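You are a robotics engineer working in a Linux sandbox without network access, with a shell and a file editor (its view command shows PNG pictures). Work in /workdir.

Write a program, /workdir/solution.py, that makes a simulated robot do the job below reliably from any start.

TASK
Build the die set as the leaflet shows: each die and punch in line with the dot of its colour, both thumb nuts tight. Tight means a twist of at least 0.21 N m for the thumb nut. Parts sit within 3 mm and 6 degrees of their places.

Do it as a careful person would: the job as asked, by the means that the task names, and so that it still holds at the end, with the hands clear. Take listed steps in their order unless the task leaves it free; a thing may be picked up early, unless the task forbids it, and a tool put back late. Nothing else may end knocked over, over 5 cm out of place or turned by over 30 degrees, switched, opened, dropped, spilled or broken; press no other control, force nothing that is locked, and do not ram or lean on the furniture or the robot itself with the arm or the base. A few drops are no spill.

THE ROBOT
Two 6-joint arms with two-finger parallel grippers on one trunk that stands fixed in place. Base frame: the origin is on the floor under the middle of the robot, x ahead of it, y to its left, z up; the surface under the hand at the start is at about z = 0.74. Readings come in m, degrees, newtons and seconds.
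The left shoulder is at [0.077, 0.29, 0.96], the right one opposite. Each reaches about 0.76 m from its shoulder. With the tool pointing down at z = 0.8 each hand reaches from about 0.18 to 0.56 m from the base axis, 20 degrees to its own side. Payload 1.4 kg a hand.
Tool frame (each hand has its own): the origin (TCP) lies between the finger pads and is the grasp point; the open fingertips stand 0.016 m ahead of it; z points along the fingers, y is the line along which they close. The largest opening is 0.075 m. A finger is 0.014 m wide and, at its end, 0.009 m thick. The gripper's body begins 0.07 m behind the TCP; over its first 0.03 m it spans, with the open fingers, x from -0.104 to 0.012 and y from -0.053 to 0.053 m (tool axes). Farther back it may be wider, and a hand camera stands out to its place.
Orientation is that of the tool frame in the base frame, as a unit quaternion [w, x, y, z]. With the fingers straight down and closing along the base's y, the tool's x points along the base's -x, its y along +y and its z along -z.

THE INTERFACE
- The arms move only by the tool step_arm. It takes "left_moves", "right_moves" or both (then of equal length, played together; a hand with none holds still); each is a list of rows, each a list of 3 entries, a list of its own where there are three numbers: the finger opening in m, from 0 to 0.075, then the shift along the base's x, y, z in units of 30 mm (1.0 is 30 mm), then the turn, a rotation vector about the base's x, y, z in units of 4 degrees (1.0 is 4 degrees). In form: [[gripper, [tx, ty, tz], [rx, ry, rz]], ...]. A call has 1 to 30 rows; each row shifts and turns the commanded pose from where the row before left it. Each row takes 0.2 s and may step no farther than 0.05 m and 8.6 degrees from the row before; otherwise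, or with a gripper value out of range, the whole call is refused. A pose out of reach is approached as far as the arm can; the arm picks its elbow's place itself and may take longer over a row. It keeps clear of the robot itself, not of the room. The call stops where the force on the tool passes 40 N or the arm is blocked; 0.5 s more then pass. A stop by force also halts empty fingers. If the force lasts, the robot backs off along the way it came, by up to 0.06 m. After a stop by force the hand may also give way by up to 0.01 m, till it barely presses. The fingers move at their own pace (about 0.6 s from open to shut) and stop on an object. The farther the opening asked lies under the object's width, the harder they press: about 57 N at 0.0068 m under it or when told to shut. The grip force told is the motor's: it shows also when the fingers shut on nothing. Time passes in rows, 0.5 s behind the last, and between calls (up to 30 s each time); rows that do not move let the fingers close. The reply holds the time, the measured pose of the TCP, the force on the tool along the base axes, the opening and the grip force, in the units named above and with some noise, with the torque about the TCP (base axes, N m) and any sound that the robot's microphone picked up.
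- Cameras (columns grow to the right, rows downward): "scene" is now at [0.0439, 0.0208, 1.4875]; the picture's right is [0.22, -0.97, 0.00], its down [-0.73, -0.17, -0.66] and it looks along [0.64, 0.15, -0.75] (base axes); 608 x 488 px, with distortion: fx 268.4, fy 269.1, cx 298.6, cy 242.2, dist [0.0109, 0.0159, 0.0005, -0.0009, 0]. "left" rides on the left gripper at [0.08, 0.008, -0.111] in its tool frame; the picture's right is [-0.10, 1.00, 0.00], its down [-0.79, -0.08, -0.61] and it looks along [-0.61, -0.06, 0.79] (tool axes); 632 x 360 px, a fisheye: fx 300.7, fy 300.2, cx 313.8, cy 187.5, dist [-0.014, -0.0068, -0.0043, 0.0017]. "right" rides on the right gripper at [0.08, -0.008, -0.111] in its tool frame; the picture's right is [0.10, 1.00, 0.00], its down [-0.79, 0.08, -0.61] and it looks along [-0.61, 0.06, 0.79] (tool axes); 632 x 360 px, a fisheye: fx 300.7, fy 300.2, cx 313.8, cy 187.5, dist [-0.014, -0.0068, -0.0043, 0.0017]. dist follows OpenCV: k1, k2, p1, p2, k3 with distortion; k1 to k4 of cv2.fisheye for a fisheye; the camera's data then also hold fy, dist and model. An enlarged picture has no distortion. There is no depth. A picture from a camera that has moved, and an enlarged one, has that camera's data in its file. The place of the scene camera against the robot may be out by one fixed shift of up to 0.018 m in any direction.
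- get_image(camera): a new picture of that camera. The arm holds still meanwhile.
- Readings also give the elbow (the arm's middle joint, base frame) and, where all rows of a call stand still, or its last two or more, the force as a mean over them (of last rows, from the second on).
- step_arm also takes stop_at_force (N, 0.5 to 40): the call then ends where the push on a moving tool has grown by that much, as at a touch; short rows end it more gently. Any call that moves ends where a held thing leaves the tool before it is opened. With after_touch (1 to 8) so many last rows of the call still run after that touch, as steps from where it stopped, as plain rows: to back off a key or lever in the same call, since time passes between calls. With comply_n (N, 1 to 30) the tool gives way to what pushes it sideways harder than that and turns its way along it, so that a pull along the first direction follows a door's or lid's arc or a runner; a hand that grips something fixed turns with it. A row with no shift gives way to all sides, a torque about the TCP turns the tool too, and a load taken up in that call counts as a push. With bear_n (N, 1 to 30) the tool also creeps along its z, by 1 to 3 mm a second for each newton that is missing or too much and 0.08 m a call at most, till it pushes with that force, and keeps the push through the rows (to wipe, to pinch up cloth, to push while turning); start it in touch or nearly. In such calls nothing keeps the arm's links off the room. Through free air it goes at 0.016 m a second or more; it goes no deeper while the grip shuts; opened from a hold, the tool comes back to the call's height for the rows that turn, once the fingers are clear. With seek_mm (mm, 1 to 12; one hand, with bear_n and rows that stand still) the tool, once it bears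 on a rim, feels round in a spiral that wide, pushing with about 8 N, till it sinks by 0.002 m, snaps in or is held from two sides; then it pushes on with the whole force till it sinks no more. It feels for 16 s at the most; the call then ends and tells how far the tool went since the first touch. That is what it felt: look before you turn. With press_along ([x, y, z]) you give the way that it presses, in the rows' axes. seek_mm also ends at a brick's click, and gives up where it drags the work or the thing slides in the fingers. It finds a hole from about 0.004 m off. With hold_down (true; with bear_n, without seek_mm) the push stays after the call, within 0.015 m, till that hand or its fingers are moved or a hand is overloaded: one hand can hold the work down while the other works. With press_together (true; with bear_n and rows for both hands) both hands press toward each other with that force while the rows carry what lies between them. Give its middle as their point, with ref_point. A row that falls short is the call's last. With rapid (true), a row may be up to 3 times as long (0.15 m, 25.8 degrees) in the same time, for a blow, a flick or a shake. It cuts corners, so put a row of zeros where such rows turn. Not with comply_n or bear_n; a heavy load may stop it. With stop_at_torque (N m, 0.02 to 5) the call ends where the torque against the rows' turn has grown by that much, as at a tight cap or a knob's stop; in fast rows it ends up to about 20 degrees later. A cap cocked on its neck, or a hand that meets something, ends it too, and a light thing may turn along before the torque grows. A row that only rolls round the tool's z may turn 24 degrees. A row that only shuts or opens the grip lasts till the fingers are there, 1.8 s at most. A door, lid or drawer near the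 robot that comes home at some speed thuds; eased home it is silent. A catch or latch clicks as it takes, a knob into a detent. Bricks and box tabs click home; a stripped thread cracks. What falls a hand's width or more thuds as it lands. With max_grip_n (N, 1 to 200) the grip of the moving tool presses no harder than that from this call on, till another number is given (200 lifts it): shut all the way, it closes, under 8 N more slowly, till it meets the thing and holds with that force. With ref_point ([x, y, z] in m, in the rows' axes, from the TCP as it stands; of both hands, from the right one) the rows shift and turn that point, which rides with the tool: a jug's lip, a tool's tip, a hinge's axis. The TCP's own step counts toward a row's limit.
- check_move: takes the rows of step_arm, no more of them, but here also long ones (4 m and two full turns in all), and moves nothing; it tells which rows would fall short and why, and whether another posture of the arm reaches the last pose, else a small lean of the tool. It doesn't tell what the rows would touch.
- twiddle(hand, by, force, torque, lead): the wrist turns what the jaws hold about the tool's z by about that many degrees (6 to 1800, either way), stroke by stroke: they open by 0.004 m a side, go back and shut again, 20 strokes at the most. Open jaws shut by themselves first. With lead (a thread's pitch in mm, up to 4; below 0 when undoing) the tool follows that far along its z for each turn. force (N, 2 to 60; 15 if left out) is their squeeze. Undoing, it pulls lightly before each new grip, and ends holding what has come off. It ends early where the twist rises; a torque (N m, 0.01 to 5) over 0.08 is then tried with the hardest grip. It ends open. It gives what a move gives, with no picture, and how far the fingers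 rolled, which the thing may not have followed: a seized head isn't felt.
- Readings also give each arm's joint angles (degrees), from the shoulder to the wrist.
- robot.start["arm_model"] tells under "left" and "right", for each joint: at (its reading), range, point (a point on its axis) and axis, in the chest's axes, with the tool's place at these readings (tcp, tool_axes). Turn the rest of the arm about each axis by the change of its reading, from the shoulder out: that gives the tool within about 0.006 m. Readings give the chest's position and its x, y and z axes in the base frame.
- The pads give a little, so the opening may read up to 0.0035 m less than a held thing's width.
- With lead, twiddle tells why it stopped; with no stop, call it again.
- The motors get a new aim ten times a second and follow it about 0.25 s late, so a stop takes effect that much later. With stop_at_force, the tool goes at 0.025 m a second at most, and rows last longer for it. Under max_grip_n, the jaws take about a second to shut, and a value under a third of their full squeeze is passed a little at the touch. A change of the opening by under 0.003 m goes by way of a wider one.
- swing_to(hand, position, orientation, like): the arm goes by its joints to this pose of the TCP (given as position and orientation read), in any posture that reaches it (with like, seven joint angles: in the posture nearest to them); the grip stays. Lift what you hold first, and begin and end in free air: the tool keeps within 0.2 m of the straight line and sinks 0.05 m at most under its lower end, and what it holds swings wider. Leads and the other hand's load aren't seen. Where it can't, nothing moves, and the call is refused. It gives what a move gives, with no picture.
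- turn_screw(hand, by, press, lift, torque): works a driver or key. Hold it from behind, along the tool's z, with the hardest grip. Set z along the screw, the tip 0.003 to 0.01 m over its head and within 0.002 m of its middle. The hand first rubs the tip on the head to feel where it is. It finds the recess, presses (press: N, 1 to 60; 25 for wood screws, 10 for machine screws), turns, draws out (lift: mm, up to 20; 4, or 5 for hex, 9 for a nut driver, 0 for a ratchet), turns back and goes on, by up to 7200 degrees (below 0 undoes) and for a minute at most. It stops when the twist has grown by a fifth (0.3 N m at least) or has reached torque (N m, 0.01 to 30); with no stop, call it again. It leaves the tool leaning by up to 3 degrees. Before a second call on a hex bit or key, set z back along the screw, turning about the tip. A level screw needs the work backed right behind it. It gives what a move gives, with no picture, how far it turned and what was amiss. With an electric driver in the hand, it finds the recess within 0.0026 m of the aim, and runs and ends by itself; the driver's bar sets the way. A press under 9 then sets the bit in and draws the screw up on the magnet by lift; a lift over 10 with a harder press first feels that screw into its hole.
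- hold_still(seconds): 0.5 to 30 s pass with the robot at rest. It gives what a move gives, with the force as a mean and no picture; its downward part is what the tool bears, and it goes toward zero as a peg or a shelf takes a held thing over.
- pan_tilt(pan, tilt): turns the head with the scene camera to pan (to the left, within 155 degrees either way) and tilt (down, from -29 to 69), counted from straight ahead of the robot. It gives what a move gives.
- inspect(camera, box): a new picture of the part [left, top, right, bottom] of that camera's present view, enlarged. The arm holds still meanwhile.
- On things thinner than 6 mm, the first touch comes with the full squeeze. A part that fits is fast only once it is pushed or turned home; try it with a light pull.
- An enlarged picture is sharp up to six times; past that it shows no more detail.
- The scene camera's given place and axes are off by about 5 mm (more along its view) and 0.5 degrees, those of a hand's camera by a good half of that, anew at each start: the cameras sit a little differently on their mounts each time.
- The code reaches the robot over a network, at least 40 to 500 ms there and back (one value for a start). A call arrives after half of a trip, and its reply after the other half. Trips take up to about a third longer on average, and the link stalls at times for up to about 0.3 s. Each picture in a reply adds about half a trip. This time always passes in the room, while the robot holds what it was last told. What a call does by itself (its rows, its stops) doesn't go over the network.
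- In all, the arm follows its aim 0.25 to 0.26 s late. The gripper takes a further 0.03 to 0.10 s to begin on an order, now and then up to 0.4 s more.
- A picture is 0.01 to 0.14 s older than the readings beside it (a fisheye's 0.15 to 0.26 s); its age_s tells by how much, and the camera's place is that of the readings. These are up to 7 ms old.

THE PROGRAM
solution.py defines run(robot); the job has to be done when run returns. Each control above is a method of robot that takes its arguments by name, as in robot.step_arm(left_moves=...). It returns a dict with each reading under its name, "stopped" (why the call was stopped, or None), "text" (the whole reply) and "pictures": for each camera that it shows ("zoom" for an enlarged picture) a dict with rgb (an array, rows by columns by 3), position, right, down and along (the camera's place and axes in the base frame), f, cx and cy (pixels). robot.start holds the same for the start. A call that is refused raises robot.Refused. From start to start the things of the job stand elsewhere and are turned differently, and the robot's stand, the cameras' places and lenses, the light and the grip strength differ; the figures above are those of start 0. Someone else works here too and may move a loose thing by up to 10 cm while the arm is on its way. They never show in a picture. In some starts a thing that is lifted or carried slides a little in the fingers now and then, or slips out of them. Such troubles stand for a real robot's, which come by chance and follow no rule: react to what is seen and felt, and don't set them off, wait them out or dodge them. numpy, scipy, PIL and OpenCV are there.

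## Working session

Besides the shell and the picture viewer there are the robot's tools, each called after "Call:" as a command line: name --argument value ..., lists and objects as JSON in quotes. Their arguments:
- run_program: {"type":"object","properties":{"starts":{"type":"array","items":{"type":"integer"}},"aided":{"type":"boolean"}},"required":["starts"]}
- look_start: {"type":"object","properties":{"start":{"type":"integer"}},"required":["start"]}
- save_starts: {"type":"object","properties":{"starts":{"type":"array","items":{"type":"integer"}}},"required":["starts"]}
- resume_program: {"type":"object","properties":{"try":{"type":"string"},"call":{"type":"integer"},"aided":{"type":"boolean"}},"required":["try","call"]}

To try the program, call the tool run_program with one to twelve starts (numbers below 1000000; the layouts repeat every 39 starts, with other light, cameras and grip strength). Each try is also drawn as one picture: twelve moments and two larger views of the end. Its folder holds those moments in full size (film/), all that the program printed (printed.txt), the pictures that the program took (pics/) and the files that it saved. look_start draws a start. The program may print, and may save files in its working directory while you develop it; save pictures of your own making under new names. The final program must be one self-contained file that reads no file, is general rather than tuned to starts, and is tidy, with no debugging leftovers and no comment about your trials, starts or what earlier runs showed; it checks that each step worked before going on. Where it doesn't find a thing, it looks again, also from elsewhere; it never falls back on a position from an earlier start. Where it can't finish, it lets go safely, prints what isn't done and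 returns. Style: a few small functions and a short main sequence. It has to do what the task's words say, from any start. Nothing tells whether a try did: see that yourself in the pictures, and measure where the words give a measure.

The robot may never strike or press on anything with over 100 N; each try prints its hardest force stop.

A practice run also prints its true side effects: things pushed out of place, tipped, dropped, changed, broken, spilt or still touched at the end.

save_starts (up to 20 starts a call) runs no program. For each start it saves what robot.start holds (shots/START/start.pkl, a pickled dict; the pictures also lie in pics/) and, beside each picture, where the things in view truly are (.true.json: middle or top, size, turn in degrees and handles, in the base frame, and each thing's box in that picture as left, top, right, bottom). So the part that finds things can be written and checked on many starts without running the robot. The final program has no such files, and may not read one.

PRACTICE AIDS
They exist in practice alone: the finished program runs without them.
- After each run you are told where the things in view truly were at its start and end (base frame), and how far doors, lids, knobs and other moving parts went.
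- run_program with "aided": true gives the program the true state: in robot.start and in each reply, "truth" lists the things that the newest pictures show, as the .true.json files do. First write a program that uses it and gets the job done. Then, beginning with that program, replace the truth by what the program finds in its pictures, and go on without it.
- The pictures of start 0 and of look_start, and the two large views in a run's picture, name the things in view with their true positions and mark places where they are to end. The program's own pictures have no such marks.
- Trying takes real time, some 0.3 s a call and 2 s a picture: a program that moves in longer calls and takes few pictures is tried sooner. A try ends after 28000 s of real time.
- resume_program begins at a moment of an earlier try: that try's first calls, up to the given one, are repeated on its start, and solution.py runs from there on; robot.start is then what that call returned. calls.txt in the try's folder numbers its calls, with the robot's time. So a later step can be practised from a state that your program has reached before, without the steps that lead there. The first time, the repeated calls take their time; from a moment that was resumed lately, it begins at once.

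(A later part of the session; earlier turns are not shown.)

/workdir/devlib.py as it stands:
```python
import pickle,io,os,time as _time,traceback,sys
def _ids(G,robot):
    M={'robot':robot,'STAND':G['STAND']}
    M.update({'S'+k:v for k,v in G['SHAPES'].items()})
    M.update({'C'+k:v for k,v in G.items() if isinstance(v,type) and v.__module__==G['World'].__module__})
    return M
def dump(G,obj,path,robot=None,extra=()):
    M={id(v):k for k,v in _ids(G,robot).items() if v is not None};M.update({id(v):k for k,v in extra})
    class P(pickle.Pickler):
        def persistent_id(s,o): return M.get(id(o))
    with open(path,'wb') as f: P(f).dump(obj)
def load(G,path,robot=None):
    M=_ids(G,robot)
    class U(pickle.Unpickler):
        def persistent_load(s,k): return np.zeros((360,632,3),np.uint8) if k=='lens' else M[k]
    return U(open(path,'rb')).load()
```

```bash
cd /workdir && cat dv.py; cat lg.sh sm.sh; ls runs/028_start3 | head -30; bash sm.sh 028_start3; cat runs/028_start3/printed.txt | head -30
```

```text
from core import *
import pickle,time,glob,sys
np.set_printoptions(precision=3,suppress=True,linewidth=200)
def dots(im,uv,col,r=8):
    for u in uv:
        if np.all(np.abs(u)<1e4): cv2.circle(im,tuple(np.round(u*16).astype(int)),r,col,-1,cv2.LINE_AA,4)
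def overlay(world,view,things=None,im=None,scale=1):
    if im is None: im=cv2.resize(view.rgb[...,::-1],None,fx=scale,fy=scale,interpolation=cv2.INTER_CUBIC)
    for t in things or world.things():
        F=Fitter(view,t.shape,t.paint,t.seen_from(view.camera)[0],np.zeros((6,6)),world.bodies(view.camera.pose,t))
        if len(F.points): dots(im,(F.linearise(np.zeros(6))[0]+.5)*scale-.5,(0,0,255) if t.paint not in('red','orange') else (255,255,0))
    return im
def offsets(world,view,t,span=3):
    """per edge: mean offset in mm (outward for rings) and held share, at the believed pose"""
    T=t.seen_from(view.camera)[0];F=Fitter(view,t.shape,t.paint,T,np.zeros((6,6)),world.bodies(view.camera.pose,t))
    if len(F.points)<5: return {}
    P,_,N=t.shape.outline(inv(T)[:3,3]);N=N[F.visible(T,P)]
    px,n,J=F.linearise(np.zeros(6));tg,s=view.edges_near(px,n,span);o=((tg-px)*n).sum(1)
    out=np.cross(F.tangents,[0,0,1.]);flank=norm(out,axis=1)<.5;out[flank]=F.points[flank]*[1,1,0]
    for k in np.unique(N):
        m=N==k
        if np.ptp(F.tangents[m],axis=0).max()<1e-6 and not flank[m][0]: out[m]*=np.sign(out[m][0]@F.points[m][0])
    out/=norm(out,axis=1,keepdims=True)+1e-9;g=(J[:,:3]*(out@T[:3,:3].T)).sum(1)/1000
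    return {int(k):(np.median((o/g)[(N==k)&(s>3)]),((N==k)&(s>3)).sum()/(N==k).sum(),np.median(np.abs(o/g-np.median((o/g)[(N==k)&(s>3)]))[(N==k)&(s>3)])) for k in np.unique(N) if ((N==k)&(s>3)).sum()>2}
def survey_log(run):
    L=pickle.load(open(run+'/log.pkl','rb'))
    Zs=[r['pictures']['zoom'] for n,k,r in L if n=='inspect' and k['camera']=='scene']
    p=[r['pictures']['scene'] for n,k,r in L if n=='get_image'][0]
    K=np.array([[p['f'],0,p['cx']],[0,p['fy'],p['cy']],[0,0,1]]);K2=K.copy();K2[1,1]=p['f']
    w=World();w.head.put(None,camera_pose(p),sigmas(10,.5))
    v0=View(cv2.undistort(p['rgb'],K,np.array(p['dist']),None,K2),p['f'],(p['cx'],p['cy']),w.head);w.set_bench(v0)
    v=mosaic(Zs,w.head);w.find_leaflet(v)
    return w,v,v0,L
exec(open('/workdir/devlib.py').read())
import core as _core
def rundir(r): return glob.glob(f'/workdir/runs/{r}*')[0]
def at(run,n):
    """world, arm and view just before the picture of call n was used"""
    d=rundir(run);w,name,f,c=load(vars(_core),f'{d}/snap/{n:04d}.pkl');arm=[a for a in w.arms if a.name==name][0]
    p=picfile(run,n)
    for a in w.arms: vars(a.tool).setdefault('load',NO_LOAD)
    return w,arm,View(cv2.imread(p)[...,::-1].copy(),f,c,arm.camera)
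def calls(run):
    f=open(rundir(run)+'/calls.pkl','rb');L=[]
    while True:
        try: L.append(pickle.load(f))
        except EOFError: return L
def sheet(run,ns,out='tmp/a.png',cols=3,size=500,raw=False,after=True):
    ims=[]
    for n in ns:
        w,arm,v=at(run,n)
        if after and not raw:
            for t in sorted(w.things(),key=lambda t:t is not arm.held): w.observe(v,t)
        im=v.rgb[...,::-1].copy() if raw else overlay(w,v)
        im=cv2.resize(im,(size,size),interpolation=cv2.INTER_AREA)[::-1,::-1].copy();cv2.putText(im,str(n),(5,20),0,.6,(255,255,255),2);ims.append(im)
    while len(ims)%cols: ims.append(0*ims[0])
    cv2.imwrite(out,np.vstack([np.hstack(ims[i:i+cols]) for i in range(0,len(ims),cols)]))
def picfile(run,n):
    ns=[c[0] for c in calls(run) if c[1]=='inspect'];P=sorted(glob.glob(rundir(run)+'/pics/*_zoom.png'),key=lambda p:int(p.split('/')[-1].split('_')[0]))
    return P[ns.index(n)+len(P)-len(ns)] if len(P)>=len(ns) else P[ns.index(n)]
class _R:
    def __init__(s,st): s.start=st
def true_world(s):
    import os
    f=f'/workdir/tmp/w{s}.pkl'
    if os.path.exists(f): return load(vars(_core),f)
    w,v,v0,L=survey_log(f'/workdir/runs/008_start{s}');T=L[0][2]['truth']
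    for t in w.kit: w.search(v,t)
    w.find_rack(v);w.arms=[Arm(_R(L[0][2]),w,h) for h in SIDES]
    for t in w.kit:
        m=[0,0,t.shape.height/2];c=carry(t.pose,np.array([m]))[0]
        M=[np.array(a['centre']) for a in T if a['name']==str(t) or t.kind=='base' and 'base' in a['name']]
        if M:
            e=min(M,key=lambda e:norm(e-c))
            if norm(e-c)<.04:
                for k in(X,Y): t.pin(None,[m],k,e[k],.001)
    for a in w.arms: a.robot=None;a.lens=None
    dump(vars(_core),w,f);return w
def nearest(w,arm,k=3):
    S=w.solids(arm.held);names={id(so):f'{x}#{i}' for x in w.things() for i,so in enumerate(x.shape.solids)};names.update({id(so):n for so,n in zip(FURNITURE+[STAND],['top','wall','sill','stand'])})
    R=[(arm.room(arm.tool.q[None],[x])[0]/MM,names[id(x[0])]) for x in S];return [(round(a,1),b) for a,b in sorted(R)[:k]]
# lg.sh run from to [grep -v pattern]
awk -v a=$2 -v b=$3 '$1>=a && $1<=b' /workdir/runs/$1*/dev.log | grep -v "${4:-XXXX}" | sed 's/  */ /g; s/\[ /[/g; s/ \]/]/g' | cut -c1-${W:-130}
# sm.sh run [from]: one line per pick
grep 'PICK\|PUT\|result\|TROUB\|release\|NUT' /workdir/runs/$1*/dev.log | awk -v a=${2:-0} '$1>=a' | sed 's/  */ /g; s/\[ /[/g; s/ \]/]/g' | awk '/PICK/{s=$0; sub(/.*PICK/,"",s); sub(/\[.*/,"",s); printf "\n%s%s",$1,s} /PUT/{printf "-> %s ",($0~/None/?"bench":($0~/holder/?"holder":"set"))} /release/{printf "rel %s ",$4} /result/{sub(/.*\[/,"["); printf "%s ",$0} /TROUB/{printf "!%s ",$1} /NUT/{printf "\n%s",$0}'; echo
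calls.pkl
calls.txt
dev.log
film
film.png
pics
printed.txt
snap
solution.py

378 silver punch plate left tilt 10 roll 0 -> set rel 0.0 [0.4 -0.2 0.4] L0.8 
418 green punch left tilt -10 roll 0 -> set rel 0.0 [0.3 0. 0.1] L0.2 
450 red punch left tilt 28 roll 0 -> set rel 9.0 [0.7 -0. 0.4] L1.0 
488 yellow punch left tilt 0 roll 0 -> set rel 18.0 [-0.1 0.3 0.1] L0.5 
513 blue punch left tilt 20 roll 0 -> set rel 9.0 [0.2 -0.3 0.1] L0.4 
542 orange top plate left tilt 0 roll 8 -> set rel 0.0 !634 !635 !636 !637 !638 !639 !640 !641 !642 
634 the orange top plate does not go in
635 the orange top plate cannot be reached
636 the orange top plate cannot be reached
637 the orange top plate cannot be reached
638 the orange top plate cannot be reached
639 the orange top plate cannot be reached
640 the orange top plate cannot be reached
641 the orange top plate cannot be reached
642 the orange top plate cannot be reached
EXC 642 Trouble('the orange top plate is not in its place')
cpu 54
```

```bash
cd /workdir && W=140 bash lg.sh 028 542 600 'see silver holder\|see black strip'
```

```text
 542 708.7 see silver punch plate 0.86 d [-0.8 0.2 -0.5 -0.1 -0.1 0.] sd[0.2 0.1 0.4] f791
 542 708.7 see blue punch 0.72 d [-0.3 -0.3 -0. 0.4 0.2 -0.1] sd[0.4 0.3 0.5] f791
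 542 708.7 result blue punch [0.2 -0.3 0.1] L0.4
 542 708.7 CHECKPOINT 542
 542 708.7 plan cost 7.3 1.5s
 542 708.7 PICK orange top plate left tilt 0 roll 8 [-0.5 -1.7 18.4]
 543 716.8 travel left [-61.6 17.2 131.6 19.2 85.3 60.9] miss [-0.4 0.4 0.2 -0.7 -0.5 -0.1]
 544 716.8 see orange top plate 0.88 d [-0.3 -0.9 -0.4 0. -0. 0.] sd[0.1 0.1 0.3] f546
 545 718.4 slide 18.6 miss [-0.9 0.5 -2.4 -0.3 -0.1 0.2] F [0.1, 0.0, 2.7]
 546 718.4 see orange top plate 0.89 d [0. 0.1 -0.2 -0.1 0. 0.] sd[0.1 0.1 0.3] f503
 547 719.8 slide 16.3 miss [0.4 1.9 -0.3 0. -0.2 0.2] F [1.3, 0.1, 1.3]
 548 719.8 see orange top plate 0.92 d [-0.1 -0. -0.1 -0.1 0. -0.] sd[0.1 0.1 0.3] f461
 549 721.1 slide 2.0 miss [-0.1 0.4 -0.4 -0.1 -0.1 -0.] F [-0.2, -2.0, 0.8]
 550 722.6 grip 0.0 -> 42.4 52.5
 551 724.3 slide 30.0 miss [-4.2 -5.1 -6.5 -1. 1. 0.1] F [0.0, -0.2, -5.2]
 552 724.3 see orange top plate 0.78 d [0.3 -0.6 -0.6 6.2 0.2 -0.1] sd[0.1 0.1 0.3] f471
 552 724.3 hold [0.2 0.1 -0.1 -1.2 0.2 -0.1]
 552 724.3 PUT orange top plate silver base [0. 0. 100.]
 552 724.3 release 0.0
 554 732.8 travel left [16.8 -1.6 123.3 50.4 94.3 -46.1] miss [-0.3 0.5 0.9 -0.2 -0.7 -0.9]
 555 732.8 see orange top plate 0.82 d [0. -0. -0.2 0.1 0.2 0.1] sd[0.1 0.1 0.3] f463
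 555 732.8 see silver base 0.99 d [1.1 -0.6 0.6 0.1 0.2 -0.] sd[0.2 0.1 0.4] f463
 555 732.8 see silver punch plate 0.99 d [0.1 0. -0.1 -0. -0. -0.] sd[0.2 0.1 0.4] f463
 555 732.8 over [3.7 3.7 53.6] entry 28 L1.4
 556 734.5 slide 22.1 miss [-2.7 0.6 -3.8 -0.3 1. -0.] F [-2.7, 0.7, -1.1]
 557 735.5 slide 4.7 miss [-1.6 -0.3 -3.7 -0.4 0.8 -0.2] F [0.7, -0.6, -1.4]
 558 736.5 slide 4.1 miss [-2.9 -0.4 -2.2 -0.4 0.8 0.2] F [0.4, -1.2, -0.9]
 559 736.5 see orange top plate 0.87 d [0. -0. -0.1 0. 0.1 0.] sd[0.1 0.1 0.3] f464
 559 736.5 see silver base 1.00 d [-0.3 0.1 -0. -0. -0. 0.] sd[0.2 0.1 0.3] f464
 559 736.5 see silver punch plate 0.90 d [-0.1 -0. 0.1 -0. 0. 0.] sd[0.1 0.1 0.3] f464
 559 736.5 over [0.5 3.1 34.3] entry 28 L0.9
 560 738.0 slide 3.7 miss [-1.4 -0.5 -1.7 -0.3 0.5 -0.] F [0.3, 0.6, -1.2]
 561 739.0 slide 2.2 miss [-1.3 -0.5 -1.6 -0.3 0.5 -0.1] F [0.5, 0.0, -0.6]
 562 740.0 slide 2.2 miss [-0.4 -0.5 -1.1 -0.3 0.3 0.1] F [1.4, -0.3, 0.1]
 563 741.0 slide 1.3 miss [-0.6 -0.7 -1.1 -0.2 0.4 -0.] F [-1.1, 0.1, -1.6]
 564 742.0 slide 1.4 miss [-0.5 -0.4 -0. -0.2 0.1 0.] F [-2.1, 0.4, -2.5]
 565 743.5 slide 9.9 miss [-0.6 -0.4 -0.1 -0.2 0.3 0.] F [0.7, -0.3, 1.2]
 566 743.5 see orange top plate 0.83 d [-0. -0. -0. 0. 0. 0.] sd[0.1 0.1 0.3] f463
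 566 743.5 see silver base 1.00 d [0.4 -0.2 0.1 0. 0.1 0.] sd[0.2 0.1 0.3] f463
 566 743.5 MISS silver punch plate 0.36 d [0. 0. 0. 0. 0. 0.] sd[0.2 0.1 0.3] f463
 566 743.5 over [0.1 1. 22.3] entry 28 L0.3
 567 745.5 slide 18.0 miss [-0.7 -0.2 -0.9 -0.1 0.1 -0.1] F [-0.8, 0.3, 0.7]
 568 745.5 see orange top plate 0.78 d [-0. -0. 0. 0. 0. 0.] sd[0.1 0.1 0.3] f464
 568 745.5 see silver base 0.99 d [-0.2 -0. -0.1 -0. -0. 0.] sd[0.2 0.1 0.3] f464
 568 745.5 over [-0.1 0.9 5.1] entry 28 L0.1
 569 747.0 slide 5.6 miss [-0.6 -0.1 -3.9 -0.1 0. -0.] F [0.9, 0.6, 3.4]
 570 747.0 see orange top plate 0.85 d [-0. 0. -0. 0. 0. 0.] sd[0.1 0.1 0.3] f462
 570 747.0 see silver base 0.98 d [-0.1 0.2 0.1 -0. -0. 0.] sd[0.2 0.1 0.3] f462
 570 747.0 see silver punch plate 0.72 d [-0. -0. 0. 0. -0. -0.] sd[0.1 0.1 0.3] f462
 570 747.0 over [0. 0.4 3.5] entry 28 L0.1
 571 748.4 slide 4.0 miss [-0.5 -0.2 -3.8 -0.1 -0. -0.] F [-1.2, 0.1, 3.4]
 573 751.6 see orange top plate 0.81 d [-0. 0. 0. 0. -0. 0.] sd[0.1 0.1 0.3] f462
 573 751.6 see silver base 0.90 d [0.4 0.3 0. -0. 0. -0.1] sd[0.2 0.1 0.3] f462
 573 751.6 MISS silver punch plate 0.36 d [0. 0. 0. 0. 0. 0.] sd[0.1 0.1 0.3] f462
 573 751.6 over [0.1 0.4 3.3] entry 28 L0.2
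 574 753.0 slide 3.8 miss [-0.5 -0.3 -3.6 -0.2 -0. -0.] F [-0.1, -2.0, 3.6]
 576 756.1 see orange top plate 0.83 d [0. -0. -0. 0. 0. 0.] sd[0.1 0.1 0.3] f464
 576 756.1 see silver base 0.95 d [-0.3 -0.3 0.1 0. -0. 0.1] sd[0.2 0.1 0.3] f464
 576 756.1 over [-0.1 0.5 3.] entry 28 L0.2
 577 757.7 slide 4.2 miss [-1.3 -0.4 -1.3 -0.2 0.3 -0.1] F [0.7, 1.6, -4.6]
 578 758.7 slide 1.9 miss [-1. -0.1 -0.8 0. 0.3 -0.1] F [1.0, 0.3, -0.5]
 579 759.7 slide 1.2 miss [0.5 -0.4 -0. -0.1 -0.2 0.] F [-2.0, 1.3, -1.6]
 580 759.7 see orange top plate 0.83 d [-0. -0. 0. -0. -0. 0.] sd[0.1 0.1 0.3] f463
 580 759.7 see silver base 0.97 d [0.4 -0.3 -0. 0. 0. -0.] sd[0.2 0.1 0.3] f463
 580 759.7 over [-0.2 -0.1 7.2] entry 28 L0.2
 581 761.2 slide 7.7 miss [-0.6 0.2 -3.7 -0. 0.1 -0.1] F [-1.5, 1.1, 2.2]
 582 761.2 see orange top plate 0.85 d [-0. 0. 0. -0. -0. 0.] sd[0.1 0.1 0.3] f462
 582 761.2 see silver base 0.98 d [-0.3 0.3 -0. -0. -0.1 -0.] sd[0.2 0.1 0.3] f462
 582 761.2 see silver punch plate 0.90 d [-0. -0. 0. 0. -0. 0.] sd[0.1 0.1 0.3] f462
 582 761.2 over [0.2 0.3 3.2] entry 28 L0.1
 583 762.6 slide 3.7 miss [-0.4 -0.2 -3.5 -0.1 0.1 0.] F [1.7, -0.6, 3.4]
 585 765.8 see orange top plate 0.82 d [-0. 0. 0. -0. -0. 0.] sd[0.1 0.1 0.3] f462
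 585 765.8 see silver base 0.95 d [0.3 -0.1 0.2 0. 0. -0.] sd[0.2 0.1 0.3] f462
 585 765.8 see silver punch plate 0.60 d [-0. -0. 0. 0. -0. 0.] sd[0.1 0.1 0.3] f462
 585 765.8 over [0.1 0.4 3.] entry 28 L0.3
 586 767.2 slide 3.5 miss [-0.4 -0.3 -3.4 -0. 0.3 -0.] F [-1.7, -0.1, 3.3]
 588 770.4 see orange top plate 0.85 d [-0. 0. -0. -0. -0. 0.] sd[0.1 0.1 0.3] f462
 588 770.4 see silver base 0.96 d [-0.2 -0.1 0. -0. 0. 0.1] sd[0.2 0.1 0.3] f462
 588 770.4 over [-0. 0.4 3.] entry 28 L0.2
 589 772.0 slide 4.5 miss [-0. -0.7 0.1 0. 0.3 0.] F [-0.4, 1.5, -4.6]
 590 772.0 see orange top plate 0.87 d [0. -0. -0. -0. 0. 0.] sd[0.1 0.1 0.3] f464
 590 772.0 see silver base 0.96 d [0.1 0.2 -0.5 -0. -0. -0.1] sd[0.2 0.1 0.3] f464
 590 772.0 see silver punch plate 0.98 d [-0. -0. 0. 0. -0. 0.] sd[0.1 0.1 0.3] f464
 590 772.0 over [-0.5 0.3 6.6] entry 28 L0.2
 591 774.0 slide 7.1 miss [0.6 -0.9 -3.3 -0.3 0. -0.2] F [-1.7, 0.6, 2.6]
 592 774.0 see orange top plate 0.86 d [-0. 0. 0. -0. -0. 0.] sd[0.1 0.1 0.3] f463
 592 774.0 see silver base 0.97 d [-0. -0.3 0.2 0.1 -0. 0.] sd[0.2 0.1 0.3] f463
 592 774.0 see silver punch plate 0.81 d [-0. -0. 0. 0. -0. 0.] sd[0.1 0.1 0.3] f463
 592 774.0 over [-1.2 0. 3.1] entry 28 L0.4
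 593 775.4 slide 3.7 miss [0.3 -1.2 -3.2 -0.3 0. -0.1] F [-3.3, 0.6, 2.6]
 595 778.6 see orange top plate 0.79 d [-0. 0. 0. -0. -0. 0.] sd[0.1 0.1 0.3] f461
 595 778.6 see silver base 0.95 d [0. 0.1 0.2 0. -0. -0.] sd[0.2 0.1 0.3] f461
 595 778.6 see silver punch plate 0.70 d [0. 0. -0. -0. 0. -0.] sd[0.1 0.1 0.3] f461
 595 778.6 over [-1.1 0.2 2.8] entry 28 L0.4
 596 780.0 slide 3.5 miss [0.3 -1.2 -3.2 -0.4 0. -0.1] F [-2.1, -0.9, 3.0]
 598 783.2 see orange top plate 0.65/0.90 d [0.2 0. -0.7 -0. -0.2 0.1] sd[0.1 0.1 0.3] f462
 598 783.2 see silver base 0.94 d [-0.4 -0.2 0.1 0. -0. 0.1] sd[0.2 0.1 0.3] f462
 598 783.2 over [-1.5 0.2 3.4] entry 28 L0.2
 599 785.1 slide 4.3 miss [-0. 0.4 0.6 -0.2 0.1 0.1] F [0.3, -1.1, -4.4]
 600 785.1 see orange top plate 0.91 d [-0.1 -0. 0.2 -0. -0.1 0.] sd[0.1 0.1 0.3] f461
 600 785.1 see silver base 0.94 d [0.4 0.3 -0.2 -0.1 0. -0.1] sd[0.2 0.1 0.3] f461
 600 785.1 over [0.7 -0.3 6.4] entry 28 L0.1
```

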